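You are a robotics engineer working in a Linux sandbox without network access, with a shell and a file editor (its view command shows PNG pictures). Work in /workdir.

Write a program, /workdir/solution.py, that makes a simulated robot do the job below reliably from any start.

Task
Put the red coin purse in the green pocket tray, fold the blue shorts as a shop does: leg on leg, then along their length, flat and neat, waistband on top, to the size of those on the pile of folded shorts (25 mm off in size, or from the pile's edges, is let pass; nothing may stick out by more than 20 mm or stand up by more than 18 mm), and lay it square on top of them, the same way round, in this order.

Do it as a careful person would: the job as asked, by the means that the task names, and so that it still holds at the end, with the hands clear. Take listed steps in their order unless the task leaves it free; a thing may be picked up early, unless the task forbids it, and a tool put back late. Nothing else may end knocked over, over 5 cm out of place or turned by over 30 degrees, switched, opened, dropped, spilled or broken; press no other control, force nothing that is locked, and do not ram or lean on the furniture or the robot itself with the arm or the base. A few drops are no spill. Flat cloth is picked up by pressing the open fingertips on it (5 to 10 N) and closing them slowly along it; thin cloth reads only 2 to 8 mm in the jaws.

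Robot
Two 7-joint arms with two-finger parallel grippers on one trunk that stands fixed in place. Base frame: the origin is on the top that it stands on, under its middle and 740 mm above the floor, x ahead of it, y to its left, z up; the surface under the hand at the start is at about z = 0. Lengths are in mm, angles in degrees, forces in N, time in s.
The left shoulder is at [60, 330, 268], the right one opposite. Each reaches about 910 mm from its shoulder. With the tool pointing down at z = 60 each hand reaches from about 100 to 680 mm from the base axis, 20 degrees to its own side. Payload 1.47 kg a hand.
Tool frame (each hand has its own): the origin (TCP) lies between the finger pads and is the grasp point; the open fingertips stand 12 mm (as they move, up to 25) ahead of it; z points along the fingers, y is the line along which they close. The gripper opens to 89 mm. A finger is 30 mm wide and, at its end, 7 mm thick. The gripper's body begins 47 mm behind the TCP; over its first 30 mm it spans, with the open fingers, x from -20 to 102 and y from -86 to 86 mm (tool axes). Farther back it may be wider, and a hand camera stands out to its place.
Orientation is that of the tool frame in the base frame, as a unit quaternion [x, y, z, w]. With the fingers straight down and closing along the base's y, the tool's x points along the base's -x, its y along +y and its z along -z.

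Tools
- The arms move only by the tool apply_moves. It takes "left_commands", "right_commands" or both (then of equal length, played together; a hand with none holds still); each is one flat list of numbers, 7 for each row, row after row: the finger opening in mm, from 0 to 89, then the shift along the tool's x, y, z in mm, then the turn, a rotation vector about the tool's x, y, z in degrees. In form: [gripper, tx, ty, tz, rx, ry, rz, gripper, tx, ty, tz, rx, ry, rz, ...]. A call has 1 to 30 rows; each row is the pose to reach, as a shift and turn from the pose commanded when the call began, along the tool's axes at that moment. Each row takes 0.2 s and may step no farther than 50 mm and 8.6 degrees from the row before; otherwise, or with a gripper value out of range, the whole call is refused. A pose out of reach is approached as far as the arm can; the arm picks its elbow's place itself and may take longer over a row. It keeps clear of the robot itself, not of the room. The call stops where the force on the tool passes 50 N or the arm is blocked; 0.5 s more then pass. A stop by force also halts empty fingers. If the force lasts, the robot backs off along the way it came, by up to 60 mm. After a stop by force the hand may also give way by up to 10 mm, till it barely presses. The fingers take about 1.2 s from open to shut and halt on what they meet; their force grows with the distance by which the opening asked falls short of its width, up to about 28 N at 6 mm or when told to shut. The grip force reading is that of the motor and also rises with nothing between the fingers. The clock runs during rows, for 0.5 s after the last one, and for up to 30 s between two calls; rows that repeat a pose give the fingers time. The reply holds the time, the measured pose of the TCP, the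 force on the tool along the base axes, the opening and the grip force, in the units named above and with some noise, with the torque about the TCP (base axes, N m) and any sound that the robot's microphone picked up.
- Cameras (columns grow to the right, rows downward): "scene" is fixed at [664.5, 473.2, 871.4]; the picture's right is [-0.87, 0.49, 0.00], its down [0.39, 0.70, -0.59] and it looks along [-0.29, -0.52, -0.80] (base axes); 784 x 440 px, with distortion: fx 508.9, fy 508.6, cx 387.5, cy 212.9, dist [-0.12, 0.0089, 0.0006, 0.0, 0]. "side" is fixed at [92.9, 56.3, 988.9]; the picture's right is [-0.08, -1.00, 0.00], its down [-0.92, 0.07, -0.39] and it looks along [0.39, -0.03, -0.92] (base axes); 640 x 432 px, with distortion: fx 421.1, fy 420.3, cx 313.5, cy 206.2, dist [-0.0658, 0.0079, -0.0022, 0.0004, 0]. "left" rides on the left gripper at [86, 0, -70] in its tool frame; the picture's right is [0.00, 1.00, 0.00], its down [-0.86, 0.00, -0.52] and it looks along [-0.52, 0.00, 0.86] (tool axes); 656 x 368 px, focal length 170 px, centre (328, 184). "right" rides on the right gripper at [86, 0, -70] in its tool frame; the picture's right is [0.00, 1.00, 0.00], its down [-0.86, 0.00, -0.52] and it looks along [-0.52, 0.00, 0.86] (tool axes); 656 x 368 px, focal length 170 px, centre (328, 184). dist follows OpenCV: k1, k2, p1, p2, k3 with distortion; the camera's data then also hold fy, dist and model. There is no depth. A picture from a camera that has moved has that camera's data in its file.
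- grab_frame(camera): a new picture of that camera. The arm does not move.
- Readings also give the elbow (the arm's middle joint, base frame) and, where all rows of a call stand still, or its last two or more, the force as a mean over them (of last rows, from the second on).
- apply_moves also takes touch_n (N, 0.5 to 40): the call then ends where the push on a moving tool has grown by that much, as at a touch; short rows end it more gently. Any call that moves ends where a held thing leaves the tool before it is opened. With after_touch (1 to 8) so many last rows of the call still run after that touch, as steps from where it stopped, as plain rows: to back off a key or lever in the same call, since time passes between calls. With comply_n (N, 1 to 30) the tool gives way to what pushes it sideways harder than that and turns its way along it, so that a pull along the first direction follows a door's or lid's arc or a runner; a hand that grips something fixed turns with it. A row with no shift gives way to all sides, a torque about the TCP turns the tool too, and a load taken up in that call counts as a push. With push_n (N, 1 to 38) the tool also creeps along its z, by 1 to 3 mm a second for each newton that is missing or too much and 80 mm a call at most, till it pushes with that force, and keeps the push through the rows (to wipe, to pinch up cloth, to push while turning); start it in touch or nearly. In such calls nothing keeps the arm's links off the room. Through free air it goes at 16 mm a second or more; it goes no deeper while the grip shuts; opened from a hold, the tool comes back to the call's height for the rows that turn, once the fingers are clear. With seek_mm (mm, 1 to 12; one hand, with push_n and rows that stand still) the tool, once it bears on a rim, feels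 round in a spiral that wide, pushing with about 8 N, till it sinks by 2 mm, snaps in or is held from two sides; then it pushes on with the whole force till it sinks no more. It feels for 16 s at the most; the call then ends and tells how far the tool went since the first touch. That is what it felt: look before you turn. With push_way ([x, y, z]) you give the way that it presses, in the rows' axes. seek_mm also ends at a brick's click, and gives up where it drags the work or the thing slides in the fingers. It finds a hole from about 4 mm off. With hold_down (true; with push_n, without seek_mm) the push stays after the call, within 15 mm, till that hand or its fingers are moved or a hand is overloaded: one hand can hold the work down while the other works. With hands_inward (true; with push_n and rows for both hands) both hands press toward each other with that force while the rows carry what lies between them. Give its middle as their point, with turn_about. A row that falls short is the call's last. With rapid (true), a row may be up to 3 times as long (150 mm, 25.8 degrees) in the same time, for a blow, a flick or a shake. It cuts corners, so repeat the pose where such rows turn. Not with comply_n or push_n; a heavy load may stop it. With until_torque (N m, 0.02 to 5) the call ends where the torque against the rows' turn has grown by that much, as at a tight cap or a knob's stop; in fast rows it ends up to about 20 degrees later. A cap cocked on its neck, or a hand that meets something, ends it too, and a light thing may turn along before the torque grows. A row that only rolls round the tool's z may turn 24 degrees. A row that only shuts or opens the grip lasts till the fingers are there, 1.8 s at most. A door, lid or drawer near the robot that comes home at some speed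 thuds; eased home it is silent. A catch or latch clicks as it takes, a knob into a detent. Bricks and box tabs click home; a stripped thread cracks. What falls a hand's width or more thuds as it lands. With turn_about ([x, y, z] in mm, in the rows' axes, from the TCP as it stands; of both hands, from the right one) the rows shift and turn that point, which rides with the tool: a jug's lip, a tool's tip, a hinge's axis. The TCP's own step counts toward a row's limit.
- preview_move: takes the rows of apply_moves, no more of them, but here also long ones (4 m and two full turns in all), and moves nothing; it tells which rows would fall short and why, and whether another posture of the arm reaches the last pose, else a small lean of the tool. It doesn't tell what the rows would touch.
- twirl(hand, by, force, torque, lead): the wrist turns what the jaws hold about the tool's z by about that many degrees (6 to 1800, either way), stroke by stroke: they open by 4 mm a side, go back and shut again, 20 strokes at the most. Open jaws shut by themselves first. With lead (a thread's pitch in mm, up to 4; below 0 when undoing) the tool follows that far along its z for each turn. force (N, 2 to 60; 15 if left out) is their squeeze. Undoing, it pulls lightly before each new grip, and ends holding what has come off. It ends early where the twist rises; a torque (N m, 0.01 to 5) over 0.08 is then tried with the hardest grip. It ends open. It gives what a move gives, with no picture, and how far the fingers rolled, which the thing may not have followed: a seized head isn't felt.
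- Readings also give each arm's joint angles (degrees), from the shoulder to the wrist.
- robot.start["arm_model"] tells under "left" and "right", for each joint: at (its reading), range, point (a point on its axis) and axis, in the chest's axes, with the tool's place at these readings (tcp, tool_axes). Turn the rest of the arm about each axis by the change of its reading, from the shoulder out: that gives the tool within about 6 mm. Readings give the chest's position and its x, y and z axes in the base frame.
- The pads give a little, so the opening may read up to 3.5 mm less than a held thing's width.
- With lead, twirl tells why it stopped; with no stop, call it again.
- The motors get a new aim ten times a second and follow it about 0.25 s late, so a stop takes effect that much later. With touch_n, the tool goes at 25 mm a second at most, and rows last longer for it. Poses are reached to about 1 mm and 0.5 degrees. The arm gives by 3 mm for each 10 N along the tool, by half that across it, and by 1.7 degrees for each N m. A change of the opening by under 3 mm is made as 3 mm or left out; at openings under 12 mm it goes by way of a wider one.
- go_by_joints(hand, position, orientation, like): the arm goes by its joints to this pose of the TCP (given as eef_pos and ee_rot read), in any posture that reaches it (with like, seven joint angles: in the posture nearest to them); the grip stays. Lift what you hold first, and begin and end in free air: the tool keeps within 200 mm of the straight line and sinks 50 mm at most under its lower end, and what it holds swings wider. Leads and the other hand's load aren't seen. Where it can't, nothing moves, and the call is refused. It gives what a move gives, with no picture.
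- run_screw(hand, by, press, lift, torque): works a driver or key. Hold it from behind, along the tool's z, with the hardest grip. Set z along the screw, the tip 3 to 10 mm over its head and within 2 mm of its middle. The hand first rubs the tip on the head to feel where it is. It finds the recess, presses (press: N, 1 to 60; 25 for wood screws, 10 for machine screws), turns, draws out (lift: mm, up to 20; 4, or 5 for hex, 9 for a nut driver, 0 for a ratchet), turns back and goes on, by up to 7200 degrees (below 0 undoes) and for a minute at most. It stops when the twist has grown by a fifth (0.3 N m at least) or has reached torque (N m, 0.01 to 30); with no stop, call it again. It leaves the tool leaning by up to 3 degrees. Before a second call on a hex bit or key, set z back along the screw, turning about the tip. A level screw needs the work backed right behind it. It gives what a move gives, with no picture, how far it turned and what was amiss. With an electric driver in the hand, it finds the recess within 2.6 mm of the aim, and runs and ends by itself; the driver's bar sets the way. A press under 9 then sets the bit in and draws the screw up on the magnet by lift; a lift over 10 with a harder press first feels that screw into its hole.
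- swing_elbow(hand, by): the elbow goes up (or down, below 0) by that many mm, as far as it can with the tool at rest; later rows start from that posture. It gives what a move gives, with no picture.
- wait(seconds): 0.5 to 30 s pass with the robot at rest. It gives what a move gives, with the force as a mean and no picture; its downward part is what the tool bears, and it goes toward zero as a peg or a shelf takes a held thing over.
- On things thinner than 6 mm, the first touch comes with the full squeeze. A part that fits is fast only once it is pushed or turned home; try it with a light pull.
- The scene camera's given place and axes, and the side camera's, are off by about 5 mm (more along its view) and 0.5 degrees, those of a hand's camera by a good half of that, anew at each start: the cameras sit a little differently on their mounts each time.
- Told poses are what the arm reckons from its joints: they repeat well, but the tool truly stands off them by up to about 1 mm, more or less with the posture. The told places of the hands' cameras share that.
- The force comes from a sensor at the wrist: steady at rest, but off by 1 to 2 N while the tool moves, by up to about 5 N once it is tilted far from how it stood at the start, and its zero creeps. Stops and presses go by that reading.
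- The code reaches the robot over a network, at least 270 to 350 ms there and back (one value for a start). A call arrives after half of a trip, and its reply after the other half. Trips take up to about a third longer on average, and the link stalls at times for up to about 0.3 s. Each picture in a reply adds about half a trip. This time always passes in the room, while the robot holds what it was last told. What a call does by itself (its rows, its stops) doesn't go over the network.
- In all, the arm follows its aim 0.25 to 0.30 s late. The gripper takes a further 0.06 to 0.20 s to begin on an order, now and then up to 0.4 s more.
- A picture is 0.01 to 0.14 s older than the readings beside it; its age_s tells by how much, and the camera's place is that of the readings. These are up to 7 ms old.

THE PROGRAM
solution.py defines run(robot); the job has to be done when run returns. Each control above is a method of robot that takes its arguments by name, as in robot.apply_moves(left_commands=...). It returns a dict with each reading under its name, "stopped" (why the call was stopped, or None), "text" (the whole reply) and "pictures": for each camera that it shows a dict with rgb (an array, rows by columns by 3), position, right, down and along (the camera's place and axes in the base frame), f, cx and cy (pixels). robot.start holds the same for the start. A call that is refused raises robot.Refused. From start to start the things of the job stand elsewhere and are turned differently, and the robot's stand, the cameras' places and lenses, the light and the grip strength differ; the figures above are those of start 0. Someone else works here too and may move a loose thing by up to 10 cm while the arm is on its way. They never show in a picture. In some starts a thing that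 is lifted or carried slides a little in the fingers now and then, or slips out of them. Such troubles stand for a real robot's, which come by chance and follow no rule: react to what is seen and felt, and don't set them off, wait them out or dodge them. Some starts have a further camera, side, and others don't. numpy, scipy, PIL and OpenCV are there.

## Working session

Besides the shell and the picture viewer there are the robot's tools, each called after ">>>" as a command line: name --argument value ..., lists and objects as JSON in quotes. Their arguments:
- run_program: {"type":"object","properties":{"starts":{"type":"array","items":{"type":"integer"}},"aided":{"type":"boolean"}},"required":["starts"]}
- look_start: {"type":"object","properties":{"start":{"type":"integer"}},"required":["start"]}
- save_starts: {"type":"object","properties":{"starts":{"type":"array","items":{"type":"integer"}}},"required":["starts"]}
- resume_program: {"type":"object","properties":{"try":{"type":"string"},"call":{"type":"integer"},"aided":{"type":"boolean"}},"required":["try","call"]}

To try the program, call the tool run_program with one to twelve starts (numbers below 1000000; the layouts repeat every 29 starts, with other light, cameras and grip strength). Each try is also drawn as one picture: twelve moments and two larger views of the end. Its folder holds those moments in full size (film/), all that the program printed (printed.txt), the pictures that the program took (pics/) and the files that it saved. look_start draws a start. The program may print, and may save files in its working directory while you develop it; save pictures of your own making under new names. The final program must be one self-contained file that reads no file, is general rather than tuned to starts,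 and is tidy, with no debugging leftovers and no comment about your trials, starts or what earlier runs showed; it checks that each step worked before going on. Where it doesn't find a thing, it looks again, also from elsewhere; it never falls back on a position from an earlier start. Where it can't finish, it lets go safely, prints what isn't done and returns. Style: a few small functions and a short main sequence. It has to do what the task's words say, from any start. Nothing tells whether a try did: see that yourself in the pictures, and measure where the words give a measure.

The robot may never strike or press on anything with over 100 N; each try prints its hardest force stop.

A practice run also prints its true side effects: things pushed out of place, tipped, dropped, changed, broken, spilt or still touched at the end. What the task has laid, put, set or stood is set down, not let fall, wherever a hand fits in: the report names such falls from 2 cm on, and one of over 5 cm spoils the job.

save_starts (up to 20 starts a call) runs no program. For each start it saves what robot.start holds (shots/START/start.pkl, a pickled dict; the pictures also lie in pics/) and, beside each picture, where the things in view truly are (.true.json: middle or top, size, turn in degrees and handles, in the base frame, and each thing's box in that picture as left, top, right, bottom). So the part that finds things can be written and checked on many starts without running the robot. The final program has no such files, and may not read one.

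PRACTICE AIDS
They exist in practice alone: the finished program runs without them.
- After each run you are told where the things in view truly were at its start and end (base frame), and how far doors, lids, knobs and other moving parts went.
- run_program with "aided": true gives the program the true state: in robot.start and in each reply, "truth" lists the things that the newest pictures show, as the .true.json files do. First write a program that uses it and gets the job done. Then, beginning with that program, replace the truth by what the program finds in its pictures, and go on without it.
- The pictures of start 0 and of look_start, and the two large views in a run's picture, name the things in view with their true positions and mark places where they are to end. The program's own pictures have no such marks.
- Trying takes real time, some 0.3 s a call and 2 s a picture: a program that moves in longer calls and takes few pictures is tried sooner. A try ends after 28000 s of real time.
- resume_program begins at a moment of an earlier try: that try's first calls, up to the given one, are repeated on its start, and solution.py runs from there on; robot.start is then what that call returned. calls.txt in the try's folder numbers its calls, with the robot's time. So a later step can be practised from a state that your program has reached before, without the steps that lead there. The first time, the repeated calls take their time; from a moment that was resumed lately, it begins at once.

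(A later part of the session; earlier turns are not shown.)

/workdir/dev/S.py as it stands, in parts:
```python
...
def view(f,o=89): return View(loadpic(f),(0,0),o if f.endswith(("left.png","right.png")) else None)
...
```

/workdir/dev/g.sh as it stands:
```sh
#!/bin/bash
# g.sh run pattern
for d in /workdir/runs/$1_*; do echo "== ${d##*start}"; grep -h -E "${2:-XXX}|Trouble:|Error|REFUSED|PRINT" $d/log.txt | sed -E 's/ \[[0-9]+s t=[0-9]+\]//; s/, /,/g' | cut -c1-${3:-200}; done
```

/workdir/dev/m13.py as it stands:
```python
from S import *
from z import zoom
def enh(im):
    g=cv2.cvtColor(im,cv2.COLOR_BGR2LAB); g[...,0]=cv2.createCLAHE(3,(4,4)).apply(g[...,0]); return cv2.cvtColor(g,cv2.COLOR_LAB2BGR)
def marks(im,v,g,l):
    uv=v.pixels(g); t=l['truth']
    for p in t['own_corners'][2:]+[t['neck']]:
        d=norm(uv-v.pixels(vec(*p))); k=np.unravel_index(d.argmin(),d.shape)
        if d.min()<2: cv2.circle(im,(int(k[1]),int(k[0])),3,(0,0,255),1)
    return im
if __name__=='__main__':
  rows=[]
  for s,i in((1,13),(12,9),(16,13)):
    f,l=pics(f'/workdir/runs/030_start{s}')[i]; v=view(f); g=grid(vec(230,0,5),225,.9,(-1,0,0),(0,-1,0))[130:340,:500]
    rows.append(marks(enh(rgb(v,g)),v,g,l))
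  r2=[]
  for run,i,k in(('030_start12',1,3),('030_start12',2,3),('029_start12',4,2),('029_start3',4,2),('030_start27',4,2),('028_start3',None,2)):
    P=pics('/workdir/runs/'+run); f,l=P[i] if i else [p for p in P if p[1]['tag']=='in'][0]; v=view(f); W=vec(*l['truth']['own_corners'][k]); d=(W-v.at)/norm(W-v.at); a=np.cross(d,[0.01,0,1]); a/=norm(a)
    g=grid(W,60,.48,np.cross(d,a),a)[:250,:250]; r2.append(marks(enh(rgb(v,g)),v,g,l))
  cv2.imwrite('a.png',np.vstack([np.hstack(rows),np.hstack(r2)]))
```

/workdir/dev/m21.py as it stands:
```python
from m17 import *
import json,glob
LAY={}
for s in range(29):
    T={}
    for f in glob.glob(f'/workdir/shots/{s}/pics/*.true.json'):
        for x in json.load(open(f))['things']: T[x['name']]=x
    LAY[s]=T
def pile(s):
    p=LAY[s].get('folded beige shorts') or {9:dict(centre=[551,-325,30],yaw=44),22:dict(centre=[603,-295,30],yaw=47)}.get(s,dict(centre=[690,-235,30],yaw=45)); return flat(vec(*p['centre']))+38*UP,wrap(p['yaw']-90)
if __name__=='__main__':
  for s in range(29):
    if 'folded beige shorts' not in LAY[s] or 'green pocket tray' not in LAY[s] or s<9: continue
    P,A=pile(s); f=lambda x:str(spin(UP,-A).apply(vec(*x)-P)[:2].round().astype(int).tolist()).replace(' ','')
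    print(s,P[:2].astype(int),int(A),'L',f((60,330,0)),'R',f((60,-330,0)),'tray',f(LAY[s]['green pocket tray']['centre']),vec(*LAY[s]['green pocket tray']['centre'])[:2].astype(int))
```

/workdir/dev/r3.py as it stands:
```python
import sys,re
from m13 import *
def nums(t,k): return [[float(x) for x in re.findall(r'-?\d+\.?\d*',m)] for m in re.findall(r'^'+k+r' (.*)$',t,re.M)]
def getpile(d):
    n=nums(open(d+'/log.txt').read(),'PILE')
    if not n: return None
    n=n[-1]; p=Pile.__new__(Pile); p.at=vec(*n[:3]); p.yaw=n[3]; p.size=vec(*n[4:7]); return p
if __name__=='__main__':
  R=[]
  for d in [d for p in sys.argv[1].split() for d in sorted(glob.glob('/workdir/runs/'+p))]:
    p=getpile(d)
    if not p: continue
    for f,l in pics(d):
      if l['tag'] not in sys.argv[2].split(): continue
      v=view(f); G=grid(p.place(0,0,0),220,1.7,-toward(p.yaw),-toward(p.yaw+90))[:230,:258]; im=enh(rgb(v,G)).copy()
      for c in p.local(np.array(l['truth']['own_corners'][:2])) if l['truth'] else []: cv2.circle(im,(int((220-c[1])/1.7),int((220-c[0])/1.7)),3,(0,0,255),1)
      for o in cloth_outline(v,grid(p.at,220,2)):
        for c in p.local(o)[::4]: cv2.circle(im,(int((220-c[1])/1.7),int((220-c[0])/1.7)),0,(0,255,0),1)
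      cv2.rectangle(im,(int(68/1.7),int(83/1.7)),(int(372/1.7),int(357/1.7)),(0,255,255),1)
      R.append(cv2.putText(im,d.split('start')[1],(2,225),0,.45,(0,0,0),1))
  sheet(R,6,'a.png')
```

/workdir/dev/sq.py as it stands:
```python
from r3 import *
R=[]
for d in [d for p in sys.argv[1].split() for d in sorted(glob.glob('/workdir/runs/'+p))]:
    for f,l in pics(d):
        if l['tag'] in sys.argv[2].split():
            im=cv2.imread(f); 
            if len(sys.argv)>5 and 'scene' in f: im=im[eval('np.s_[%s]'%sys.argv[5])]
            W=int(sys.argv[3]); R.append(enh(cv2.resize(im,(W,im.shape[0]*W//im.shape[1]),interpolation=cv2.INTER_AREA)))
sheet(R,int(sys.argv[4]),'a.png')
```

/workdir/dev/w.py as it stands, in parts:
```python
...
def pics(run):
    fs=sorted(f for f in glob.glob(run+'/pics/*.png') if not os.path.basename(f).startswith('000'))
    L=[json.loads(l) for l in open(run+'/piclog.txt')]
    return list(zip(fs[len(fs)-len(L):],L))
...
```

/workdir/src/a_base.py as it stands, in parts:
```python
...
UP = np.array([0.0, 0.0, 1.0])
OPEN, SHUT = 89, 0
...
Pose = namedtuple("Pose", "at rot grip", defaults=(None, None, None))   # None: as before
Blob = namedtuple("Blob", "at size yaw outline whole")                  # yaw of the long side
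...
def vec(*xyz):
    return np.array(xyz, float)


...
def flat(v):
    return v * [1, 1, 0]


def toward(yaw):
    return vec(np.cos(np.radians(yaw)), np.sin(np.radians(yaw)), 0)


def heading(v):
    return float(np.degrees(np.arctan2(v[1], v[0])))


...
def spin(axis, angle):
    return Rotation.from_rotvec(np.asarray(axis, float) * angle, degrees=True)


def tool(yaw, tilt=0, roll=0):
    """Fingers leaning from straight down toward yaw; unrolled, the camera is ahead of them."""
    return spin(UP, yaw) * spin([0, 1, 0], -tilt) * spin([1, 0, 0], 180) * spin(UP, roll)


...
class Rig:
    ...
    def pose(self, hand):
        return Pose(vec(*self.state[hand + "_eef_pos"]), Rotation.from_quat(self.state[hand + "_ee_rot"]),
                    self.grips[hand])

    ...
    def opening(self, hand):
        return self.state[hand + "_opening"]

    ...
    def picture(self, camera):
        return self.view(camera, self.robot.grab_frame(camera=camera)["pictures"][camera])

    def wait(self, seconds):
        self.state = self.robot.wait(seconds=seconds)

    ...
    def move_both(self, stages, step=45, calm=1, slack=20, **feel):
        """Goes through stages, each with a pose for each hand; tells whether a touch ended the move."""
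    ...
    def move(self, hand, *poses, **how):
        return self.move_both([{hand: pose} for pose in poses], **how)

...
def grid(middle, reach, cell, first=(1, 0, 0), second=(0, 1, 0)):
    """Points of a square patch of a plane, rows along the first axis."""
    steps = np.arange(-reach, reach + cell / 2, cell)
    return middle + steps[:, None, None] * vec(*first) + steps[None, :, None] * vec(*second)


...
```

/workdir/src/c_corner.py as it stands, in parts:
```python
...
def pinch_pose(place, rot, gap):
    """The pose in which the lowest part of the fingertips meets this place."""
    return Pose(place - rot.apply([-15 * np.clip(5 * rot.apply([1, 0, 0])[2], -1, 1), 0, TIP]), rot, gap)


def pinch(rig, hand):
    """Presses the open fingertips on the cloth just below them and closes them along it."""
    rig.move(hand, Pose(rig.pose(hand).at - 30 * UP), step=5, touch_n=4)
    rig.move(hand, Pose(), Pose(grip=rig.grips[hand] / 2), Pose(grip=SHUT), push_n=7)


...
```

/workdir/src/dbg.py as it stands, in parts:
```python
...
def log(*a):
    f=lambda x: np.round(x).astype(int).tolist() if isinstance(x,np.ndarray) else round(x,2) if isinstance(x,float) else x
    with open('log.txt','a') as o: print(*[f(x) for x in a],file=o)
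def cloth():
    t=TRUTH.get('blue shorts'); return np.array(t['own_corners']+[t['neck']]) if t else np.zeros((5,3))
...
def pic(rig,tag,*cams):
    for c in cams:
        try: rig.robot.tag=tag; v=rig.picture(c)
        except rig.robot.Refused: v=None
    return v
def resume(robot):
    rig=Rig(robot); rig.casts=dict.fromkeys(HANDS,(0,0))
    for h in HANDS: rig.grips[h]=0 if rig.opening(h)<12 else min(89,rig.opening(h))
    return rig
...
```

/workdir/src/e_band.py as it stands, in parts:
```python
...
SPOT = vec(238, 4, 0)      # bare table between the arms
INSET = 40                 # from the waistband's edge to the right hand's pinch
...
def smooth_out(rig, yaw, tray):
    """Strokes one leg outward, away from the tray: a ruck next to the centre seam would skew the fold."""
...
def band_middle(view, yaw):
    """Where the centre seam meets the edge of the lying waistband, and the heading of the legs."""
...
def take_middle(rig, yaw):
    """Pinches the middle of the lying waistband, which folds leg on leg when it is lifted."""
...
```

View /workdir/dev/a.png

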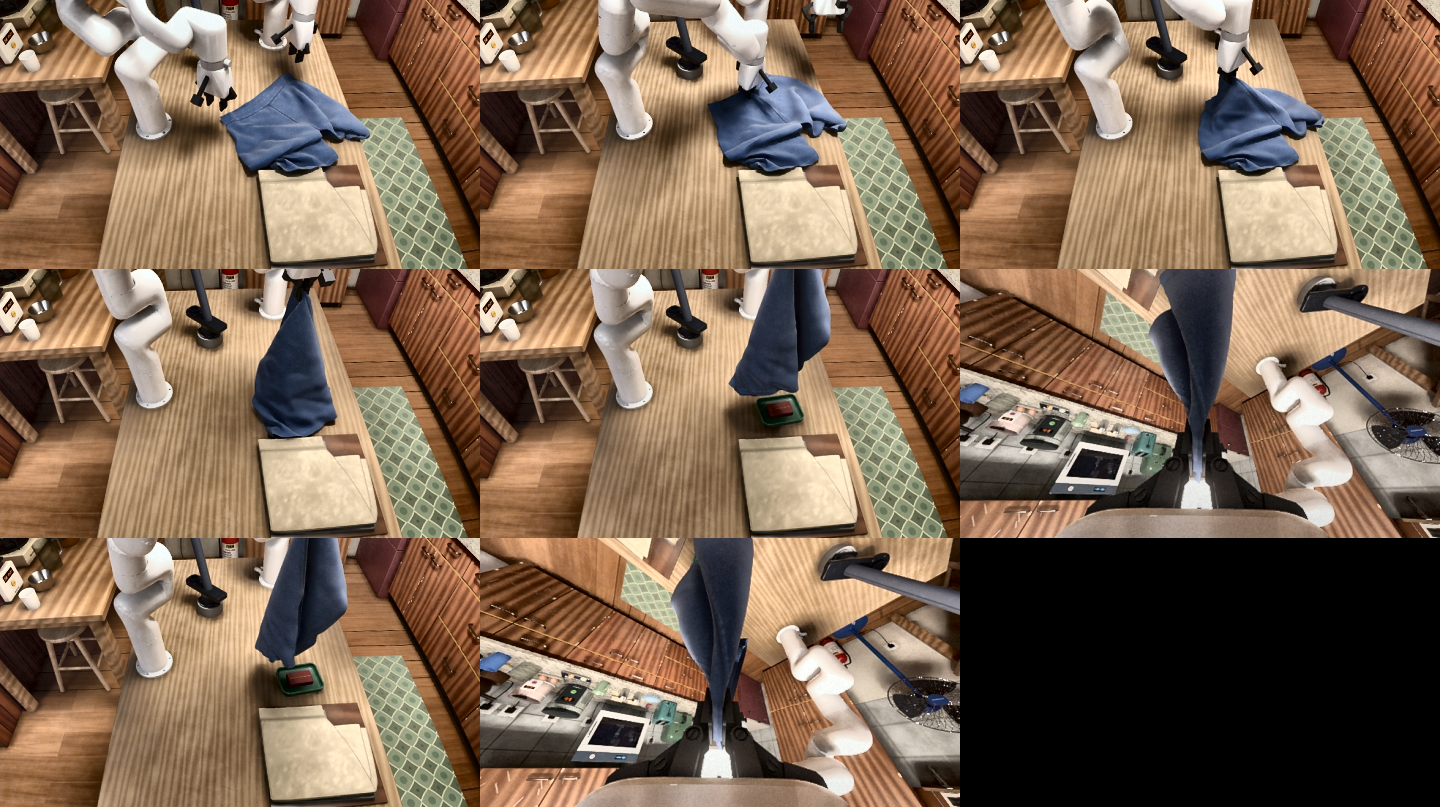

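```bash
cd /workdir/src; grep -h "^BAND" ../runs/13[268]_*/log.txt | awk '{print $2,$3}' | tr '\n' ' '; cat > x25.py <<'E'
def tent(rig,tag):
    rig.wait(2); pic(rig,'s','right'); top=rig.pose('right'); log('ST',tag,top.rot.inv().apply(cloth()-top.at),rig.opening('right'))
def run(robot):
    rig=resume(robot); t=TRUTH.get('green pocket tray'); tray=Blob(vec(*TRAYAT,19),0,0,0,0); yaw=np.clip(heading(tray.at),-18,0)
    if SM: smooth_out(rig,yaw,tray)
    take_middle(rig,yaw); p=rig.pose('right'); a=heading(p.rot.apply([1,0,0]))
    top = Pose(vec(430, -60, 610), tool(-95, -22))
    W=[Pose(flat(p.at)+ahead*toward(a)+z*UP,tool(a,tilt)) for ahead,z,tilt in LIFT]
    rig.move("right", *W[:-1], calm=3, step=30); pic(rig,'s','scene','right')
    rig.move("right", W[-1], calm=3); pic(rig,'s','right')
    rig.move("right", top, calm=6); tent(rig,0)
E
./v 'TRAYAT=(471,-53); SM=1; LIFT=[(15,110,25),(50,210,25),(120,420,0)]' x25.py
```

```text
[222, 16, [235, 37, [204, 22, [233, 68, [214, 47, [223, 22, [222, 50, [222, 1, [222, -25, [236, 43, [198, 54, [207, 36, [225, 39, [237, 45, [219, 81, [210, 38, [219, 56, [217, -26, [220, -29, [229, 46, [232, 54, [220, 2, [246, 31, [237, 51, [221, 50, [214, -23, [226, 5, [238, 51, [228, 49, [230, 25, [211, 51, 
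```

>>> resume_program --try "138_start158" --call 58 --aided true

```text
start 158: the program ran to its end; ended at 175 s after 18 calls; force stops 0; side effects: din shorts is still touched; picture: runs/140_start158/film.png
truly, at the start (base frame, mm): red coin purse middle [415.0, -291.0, 10.0], turned 158.0 degrees; din dish top [471.0, -53.0, 4.0], turned 143.0 degrees; blue shorts middle [437.0, -523.0, 34.0], its own corners (two of the hem, then the upper outer ends) [[461.0, -562.0, 1.0], [547.0, -464.0, 1.0], [472.0, -391.0, 6.0], [349.0, -478.0, 2.0]], the middle of its top edge [476.0, -455.0, 1.0], 18% lying open; green pocket tray middle [471.0, -53.0, 11.0], turned 143.0 degrees; folded beige shorts middle [655.0, -219.0, 30.0], turned 46.0 degrees
truly, at the end (base frame, mm): red coin purse middle [471.0, -52.0, 14.0], turned -127.0 degrees; din dish top [471.0, -53.0, 4.0], turned 143.0 degrees; blue shorts middle [427.0, -73.0, 364.0], its own corners (two of the hem, then the upper outer ends) [[329.0, -117.0, 111.0], [440.0, -89.0, 105.0], [433.0, 52.0, 469.0], [397.0, 1.0, 443.0]], the middle of its top edge [430.0, -28.0, 630.0], 13% lying open; green pocket tray middle [471.0, -53.0, 11.0], turned 143.0 degrees
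```

```bash
cd /workdir/src; ./v 'TRAYAT=(471,-53); SM=0; LIFT=[(15,110,0),(50,210,0),(120,420,0)]' x25.py
```

```text
(no output)
```

>>> resume_program --try "138_start158" --call 58 --aided true

```text
start 158: the program ran to its end; ended at 165 s after 14 calls; force stops 0; side effects: din shorts is still touched; picture: runs/141_start158/film.png
truly, at the start (base frame, mm): red coin purse middle [415.0, -291.0, 10.0], turned 158.0 degrees; din dish top [471.0, -53.0, 4.0], turned 143.0 degrees; blue shorts middle [437.0, -523.0, 34.0], its own corners (two of the hem, then the upper outer ends) [[461.0, -562.0, 1.0], [547.0, -464.0, 1.0], [472.0, -391.0, 6.0], [349.0, -478.0, 2.0]], the middle of its top edge [476.0, -455.0, 1.0], 18% lying open; green pocket tray middle [471.0, -53.0, 11.0], turned 143.0 degrees; folded beige shorts middle [655.0, -219.0, 30.0], turned 46.0 degrees
truly, at the end (base frame, mm): red coin purse middle [471.0, -53.0, 14.0], turned -127.0 degrees; din dish top [471.0, -53.0, 4.0], turned 143.0 degrees; blue shorts middle [430.0, -73.0, 365.0], its own corners (two of the hem, then the upper outer ends) [[329.0, -101.0, 110.0], [465.0, -101.0, 105.0], [405.0, 44.0, 474.0], [378.0, -3.0, 453.0]], the middle of its top edge [432.0, -33.0, 634.0], 13% lying open; green pocket tray middle [471.0, -53.0, 11.0], turned 143.0 degrees
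```

```bash
cd /workdir/dev; ./g.sh '14[01]' "^(ST|CRASH)" 150; python3 sq.py '14[01]_*' 's' 380 4 && echo ok
```

```text
== 158
ST 0 [[245,91,442],[211,-14,461],[-50,6,174],[9,38,178],[-37,2,-5]] 7.7
== 158
ST 0 [[233,99,444],[218,-31,457],[-43,34,164],[8,57,166],[-34,1,-12]] 5.5
ok
```

View /workdir/dev/a.png

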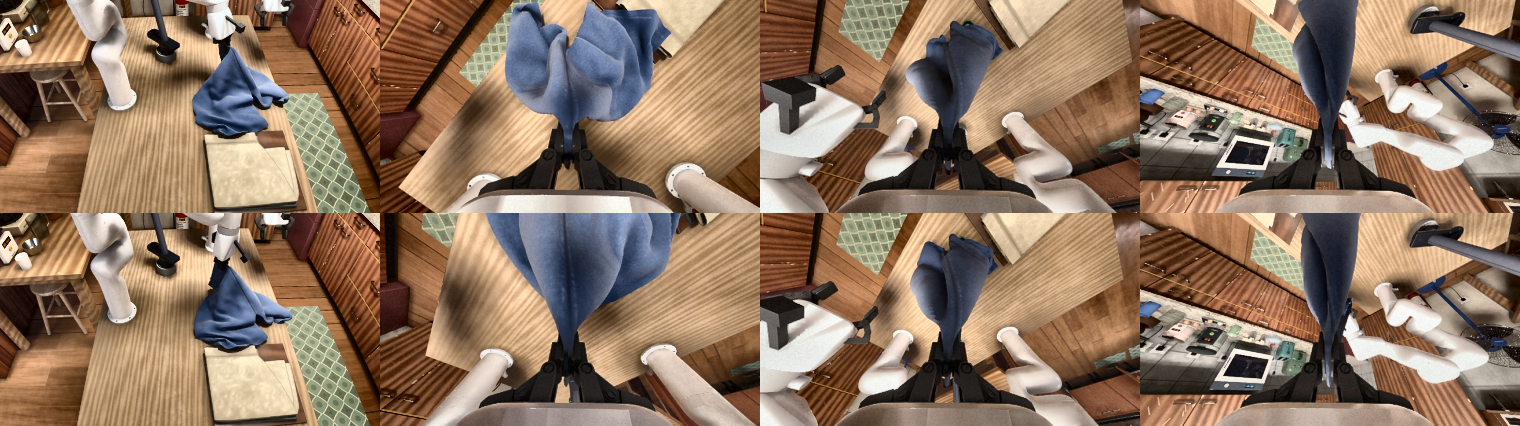

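```bash
cd /workdir/src; cat > x26.py <<'E'
def tent(rig,tag):
    rig.wait(2); pic(rig,'s','right'); top=rig.pose('right'); log('ST',tag,top.rot.inv().apply(cloth()-top.at),rig.opening('right'))
def over(rig,yaw):
    rig.move_both([{'right':Pose(SPOT+vec(90,-60,330),tool(yaw+10,25)),'left':Pose(vec(330,300,260),tool(-30,20))}]); pic(rig,'o','right')
def run(robot):
    rig=resume(robot); tray=Blob(vec(*TRAYAT,19),0,0,0,0); yaw=np.clip(heading(tray.at),-18,0)
    B=lambda a,y,z:SPOT+spin(UP,yaw).apply([a,y,z])
    l=rig.pose('left'); over(rig,yaw)
    rig.move_both([{'right':Pose(B(35,-90,z),tool(yaw),40),'left':l} for z in(130,45)])
    rig.move('right',Pose(B(35,-90,15)),step=5,touch_n=8)
    for a,b in STROKES:
        rig.move('left',Pose(B(*a,130)),Pose(B(*a,85)))
        if rig.move('left',Pose(B(*a,20)),step=5,touch_n=2): rig.move('left',Pose(B(*b,rig.pose('left').at[2])),step=15)
        rig.move('left',Pose(flat(rig.pose('left').at)+150*UP))
    rig.move('right',Pose(B(35,-90,130))); over(rig,yaw)
    take_middle(rig,yaw)
    top = Pose(vec(430, -60, 610), tool(-95, -22))
    rig.move("right", Pose(SPOT + vec(60, -15, 170)), Pose(vec(380, -20, 400), tool(-30)), top, calm=6); tent(rig,0)
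E
./v 'TRAYAT=(471,-53); STROKES=[((250,170),(190,290))]' x26.py; cat > ../dev/ov.py <<'E'
from r3 import *
R=[]; W=int(sys.argv[2])
for d in [d for p in sys.argv[1].split() for d in sorted(glob.glob('/workdir/runs/'+p))]:
    for f,l in pics(d):
        if l['tag']=='o': im=rgb(view(f),grid(SPOT+[150,0,10],370,740/(W-1),(-1,0,0),(0,-1,0))[:int(W*.8),:W])
        elif l['tag']=='s': im=cv2.resize(cv2.imread(f)[:300,228:428],(W//2,int(W*.8)))
        else: continue
        R.append(cv2.putText(enh(im),d[14:17]+':'+d.split('start')[1],(2,int(W*.8)-4),0,.45,(0,0,0),1))
n=int(sys.argv[3]); rows=[np.hstack(R[i:i+n]) for i in range(0,len(R),n)]; w=max(r.shape[1] for r in rows)
cv2.imwrite('a.png',np.vstack([np.pad(r,((0,0),(0,w-r.shape[1]),(0,0))) for r in rows]))
E
```

```text
(no output)
```

>>> resume_program --try "138_start158" --call 58 --aided true

```text
start 158: the program ran to its end; ended at 184 s after 20 calls; force stops 0; side effects: din shorts is still touched; picture: runs/142_start158/film.png
truly, at the start (base frame, mm): red coin purse middle [415.0, -291.0, 10.0], turned 158.0 degrees; din dish top [471.0, -53.0, 4.0], turned 143.0 degrees; blue shorts middle [437.0, -523.0, 34.0], its own corners (two of the hem, then the upper outer ends) [[461.0, -562.0, 1.0], [547.0, -464.0, 1.0], [472.0, -391.0, 6.0], [349.0, -478.0, 2.0]], the middle of its top edge [476.0, -455.0, 1.0], 18% lying open; green pocket tray middle [471.0, -53.0, 11.0], turned 143.0 degrees; folded beige shorts middle [655.0, -219.0, 30.0], turned 46.0 degrees
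truly, at the end (base frame, mm): red coin purse middle [471.0, -52.0, 14.0], turned -127.0 degrees; din dish top [471.0, -53.0, 4.0], turned 143.0 degrees; blue shorts middle [425.0, -73.0, 362.0], its own corners (two of the hem, then the upper outer ends) [[350.0, -110.0, 105.0], [510.0, -151.0, 127.0], [467.0, 59.0, 479.0], [404.0, 32.0, 455.0]], the middle of its top edge [432.0, -34.0, 631.0], 12% lying open; green pocket tray middle [471.0, -53.0, 11.0], turned 143.0 degrees
```

```bash
cd /workdir/dev; ./g.sh '142' "^(ST|CRASH)" 150; python3 ov.py '142_*' 400 3 && echo ok
```

```text
== 158
ST 0 [[250,67,441],[256,-97,413],[-66,-21,166],[-25,38,174],[-33,-1,-12]] 5.5
ok
```

View /workdir/dev/a.png

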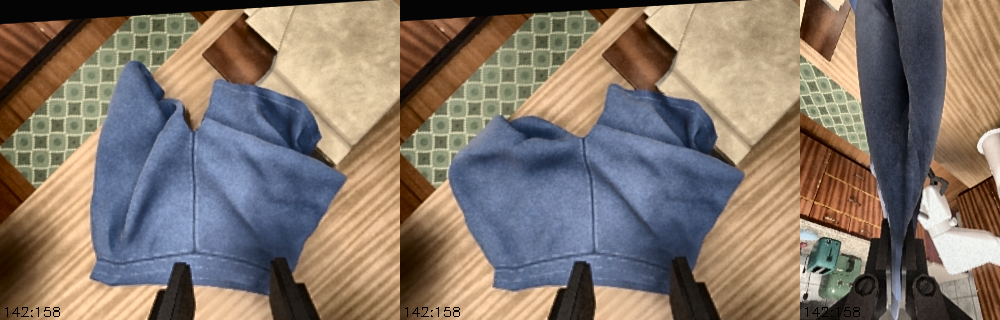

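```bash
cd /workdir/src; cat > x27.py <<'E'
def tent(rig,tag):
    rig.wait(2); pic(rig,'s','right'); top=rig.pose('right'); log('ST',tag,top.rot.inv().apply(cloth()-top.at),rig.opening('right'))
def over(rig,yaw):
    rig.move_both([{'right':Pose(SPOT+vec(90,-60,330),tool(yaw+10,25)),'left':Pose(vec(330,300,260),tool(-30,20))}]); pic(rig,'o','right')
def run(robot):
    rig=resume(robot); tray=Blob(vec(*TRAYAT,19),0,0,0,0); yaw=np.clip(heading(tray.at),-18,0)
    if SM: smooth_out(rig,yaw,tray)
    if PRE:
        rig.move_both([{"right": Pose(SPOT + vec(-10, 25, 180), tool(yaw - 5, 8), 60), "left": Pose(vec(400, 250, 260), tool(-40, 30), OPEN)}])
        middle, a = band_middle(rig.picture("right"), yaw)
        for k,g in((PRE,86),(INSET,GAP)):
            pose = pinch_pose(middle + k * toward(a) + 20 * UP, tool(a + 1), g)
            rig.move("right", pose._replace(at=pose.at + 60 * UP), pose); pinch(rig, "right")
            if k==PRE:
                p=rig.pose('right').at; rig.move('right',Pose(p+10*UP),Pose(p+10*UP,grip=50),Pose(),Pose(),Pose(p+100*UP)); over(rig,yaw)
    else: take_middle(rig,yaw)
    top = Pose(vec(430, -60, 610), tool(-95, -22))
    rig.move("right", Pose(SPOT + vec(20+INSET, -15, 170)), Pose(vec(380, -20, 400), tool(-30)), top, calm=6); tent(rig,0)
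E
./v 'TRAYAT=(471,-53); SM=1; PRE=0; INSET=90' x27.py
```

```text
(no output)
```

>>> resume_program --try "138_start158" --call 58 --aided true

```text
start 158: the program ran to its end; ended at 169 s after 13 calls; force stops 0; side effects: din shorts is still touched; picture: runs/143_start158/film.png
truly, at the start (base frame, mm): red coin purse middle [415.0, -291.0, 10.0], turned 158.0 degrees; din dish top [471.0, -53.0, 4.0], turned 143.0 degrees; blue shorts middle [437.0, -523.0, 34.0], its own corners (two of the hem, then the upper outer ends) [[461.0, -562.0, 1.0], [547.0, -464.0, 1.0], [472.0, -391.0, 6.0], [349.0, -478.0, 2.0]], the middle of its top edge [476.0, -455.0, 1.0], 18% lying open; green pocket tray middle [471.0, -53.0, 11.0], turned 143.0 degrees; folded beige shorts middle [655.0, -219.0, 30.0], turned 46.0 degrees
truly, at the end (base frame, mm): red coin purse middle [471.0, -52.0, 14.0], turned -127.0 degrees; din dish top [471.0, -53.0, 4.0], turned 143.0 degrees; blue shorts middle [430.0, -63.0, 394.0], its own corners (two of the hem, then the upper outer ends) [[357.0, -98.0, 144.0], [425.0, -75.0, 143.0], [402.0, 40.0, 447.0], [400.0, -27.0, 428.0]], the middle of its top edge [378.0, -1.0, 615.0], 11% lying open; green pocket tray middle [471.0, -53.0, 11.0], turned 143.0 degrees
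```

```bash
cd /workdir/src; ./v 'TRAYAT=(471,-53); SM=1; PRE=150; INSET=40; GAP=60' x27.py
```

```text
(no output)
```

>>> resume_program --try "138_start158" --call 58 --aided true

```text
start 158: the program ran to its end; ended at 183 s after 18 calls; force stops 0; side effects: din shorts is still touched; picture: runs/144_start158/film.png
truly, at the start (base frame, mm): red coin purse middle [415.0, -291.0, 10.0], turned 158.0 degrees; din dish top [471.0, -53.0, 4.0], turned 143.0 degrees; blue shorts middle [437.0, -523.0, 34.0], its own corners (two of the hem, then the upper outer ends) [[461.0, -562.0, 1.0], [547.0, -464.0, 1.0], [472.0, -391.0, 6.0], [349.0, -478.0, 2.0]], the middle of its top edge [476.0, -455.0, 1.0], 18% lying open; green pocket tray middle [471.0, -53.0, 11.0], turned 143.0 degrees; folded beige shorts middle [655.0, -219.0, 30.0], turned 46.0 degrees
truly, at the end (base frame, mm): red coin purse middle [471.0, -52.0, 14.0], turned -127.0 degrees; din dish top [471.0, -53.0, 4.0], turned 143.0 degrees; blue shorts middle [433.0, -77.0, 367.0], its own corners (two of the hem, then the upper outer ends) [[354.0, -122.0, 105.0], [430.0, -99.0, 111.0], [498.0, 34.0, 475.0], [419.0, 46.0, 458.0]], the middle of its top edge [432.0, -35.0, 631.0], 13% lying open
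```

```bash
cd /workdir/dev; ./g.sh '14[34]' "^(ST|CRASH)" 150; python3 ov.py '14[34]_*' 400 3 && echo ok
```

```text
== 158
ST 0 [[223,66,409],[194,1,422],[-31,37,183],[39,32,177],[-54,56,13]] 4.0
== 158
ST 0 [[253,65,439],[220,-6,445],[-44,-54,159],[-45,21,176],[-33,3,-14]] 5.5
ok
```

View /workdir/dev/a.png

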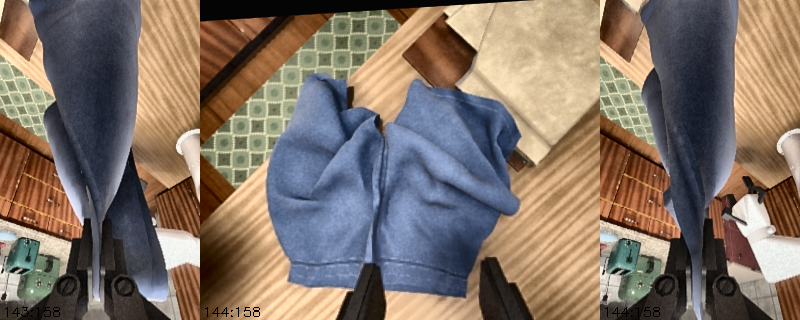

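```bash
cd /workdir/dev; cat en.py; python3 en.py '13[26]_*' 230 6 && echo ok
```

```text
# en.py runs N cols [noside] : end state in the pile's frame
import sys
from m13 import *
from m21 import LAY,pile
PX={9:(vec(551,-325,38),-46)}
ims=[]; N=int(sys.argv[2])
for d in sorted(glob.glob(f'/workdir/runs/{sys.argv[1]}')):
    if not os.path.exists(d+'/piclog.txt'): continue
    s=int(d.split('start')[1])%29; P,A=PX.get(s) or pile(s)
    for f,l in pics(d):
        if l['tag'] not in('top','end') or (l['tag']=='end' and len(sys.argv)>4): continue
        v=view(f)
        if l['tag']=='top': g=grid(P+12*UP,215,430/N,-toward(A),-toward(A+90))[:N,:N]
        else: e=(P-v.at)/norm(P-v.at); a=np.cross(e,[0.01,0,1]); a/=norm(a); g=grid(P,215,430/N,np.cross(e,a),a)[:N,:N]
        im=enh(rgb(v,g)); im=marks(im,v,g,l) if l['truth'] else im
        if l['tag']=='top': k=N/430; cv2.rectangle(im,(int((215-149)*k),int((215-137)*k)),(int((215+155)*k),int((215+137)*k)),(0,255,255),1)
        ims.append(cv2.putText(im.copy(),d.split('start')[1]+' '+str(l['truth'] and l['truth']['top_z']),(2,14),0,.45,(0,255,255),1))
sheet(ims,int(sys.argv[3]),'a.png')
ok
```

View /workdir/dev/a.png

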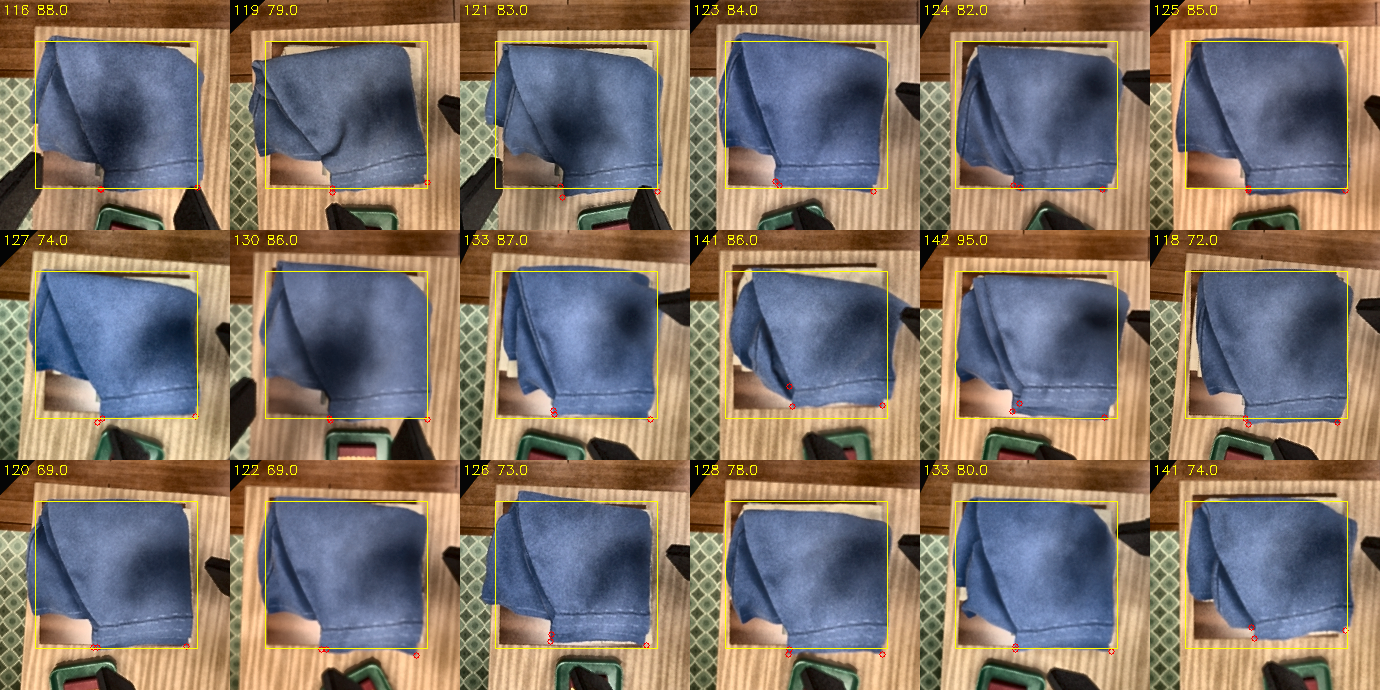

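```bash
cd /workdir/src; wc -l *.py; cat mk fin v
```

```text
  356 a_base.py
  164 b_find.py
  111 c_corner.py
  101 d_hang.py
   58 dbg.py
   81 e_band.py
    7 ed.py
  153 f_fold.py
   72 g_main.py
   25 x1.py
    5 x10.py
    7 x11.py
   10 x12.py
   14 x13.py
   14 x14.py
   15 x15.py
    7 x16.py
   13 x17.py
   18 x18.py
   12 x19.py
   10 x2.py
    7 x20.py
   13 x21.py
   11 x22.py
    8 x23.py
   17 x24.py
   11 x25.py
   18 x26.py
   18 x27.py
   16 x3.py
   22 x4.py
   17 x5.py
   21 x6.py
    2 x7.py
   15 x8.py
   10 x9.py
   46 xh.py
 1505 total
#!/bin/bash
# mk [experiment] : builds solution.py with the development logger
cd /workdir/src; cat [a-h]_*.py xh.py $1 dbg.py > ../solution.py; python3 -m py_compile ../solution.py && rm -rf ../__pycache__ ../dev/a.png
#!/bin/bash
cd /workdir/src; cat [a-h]_*.py | grep -v '#dev$' > ../solution.py; python3 -m py_compile ../solution.py && rm -rf ../__pycache__; python3 -m pyflakes ../solution.py 2>/dev/null; wc -l ../solution.py
#!/bin/bash
# v 'A,B=1,2' experiment.py
cd /workdir/src; (echo "$1"; cat $2) > /tmp/xv.py; ./mk /tmp/xv.py
```

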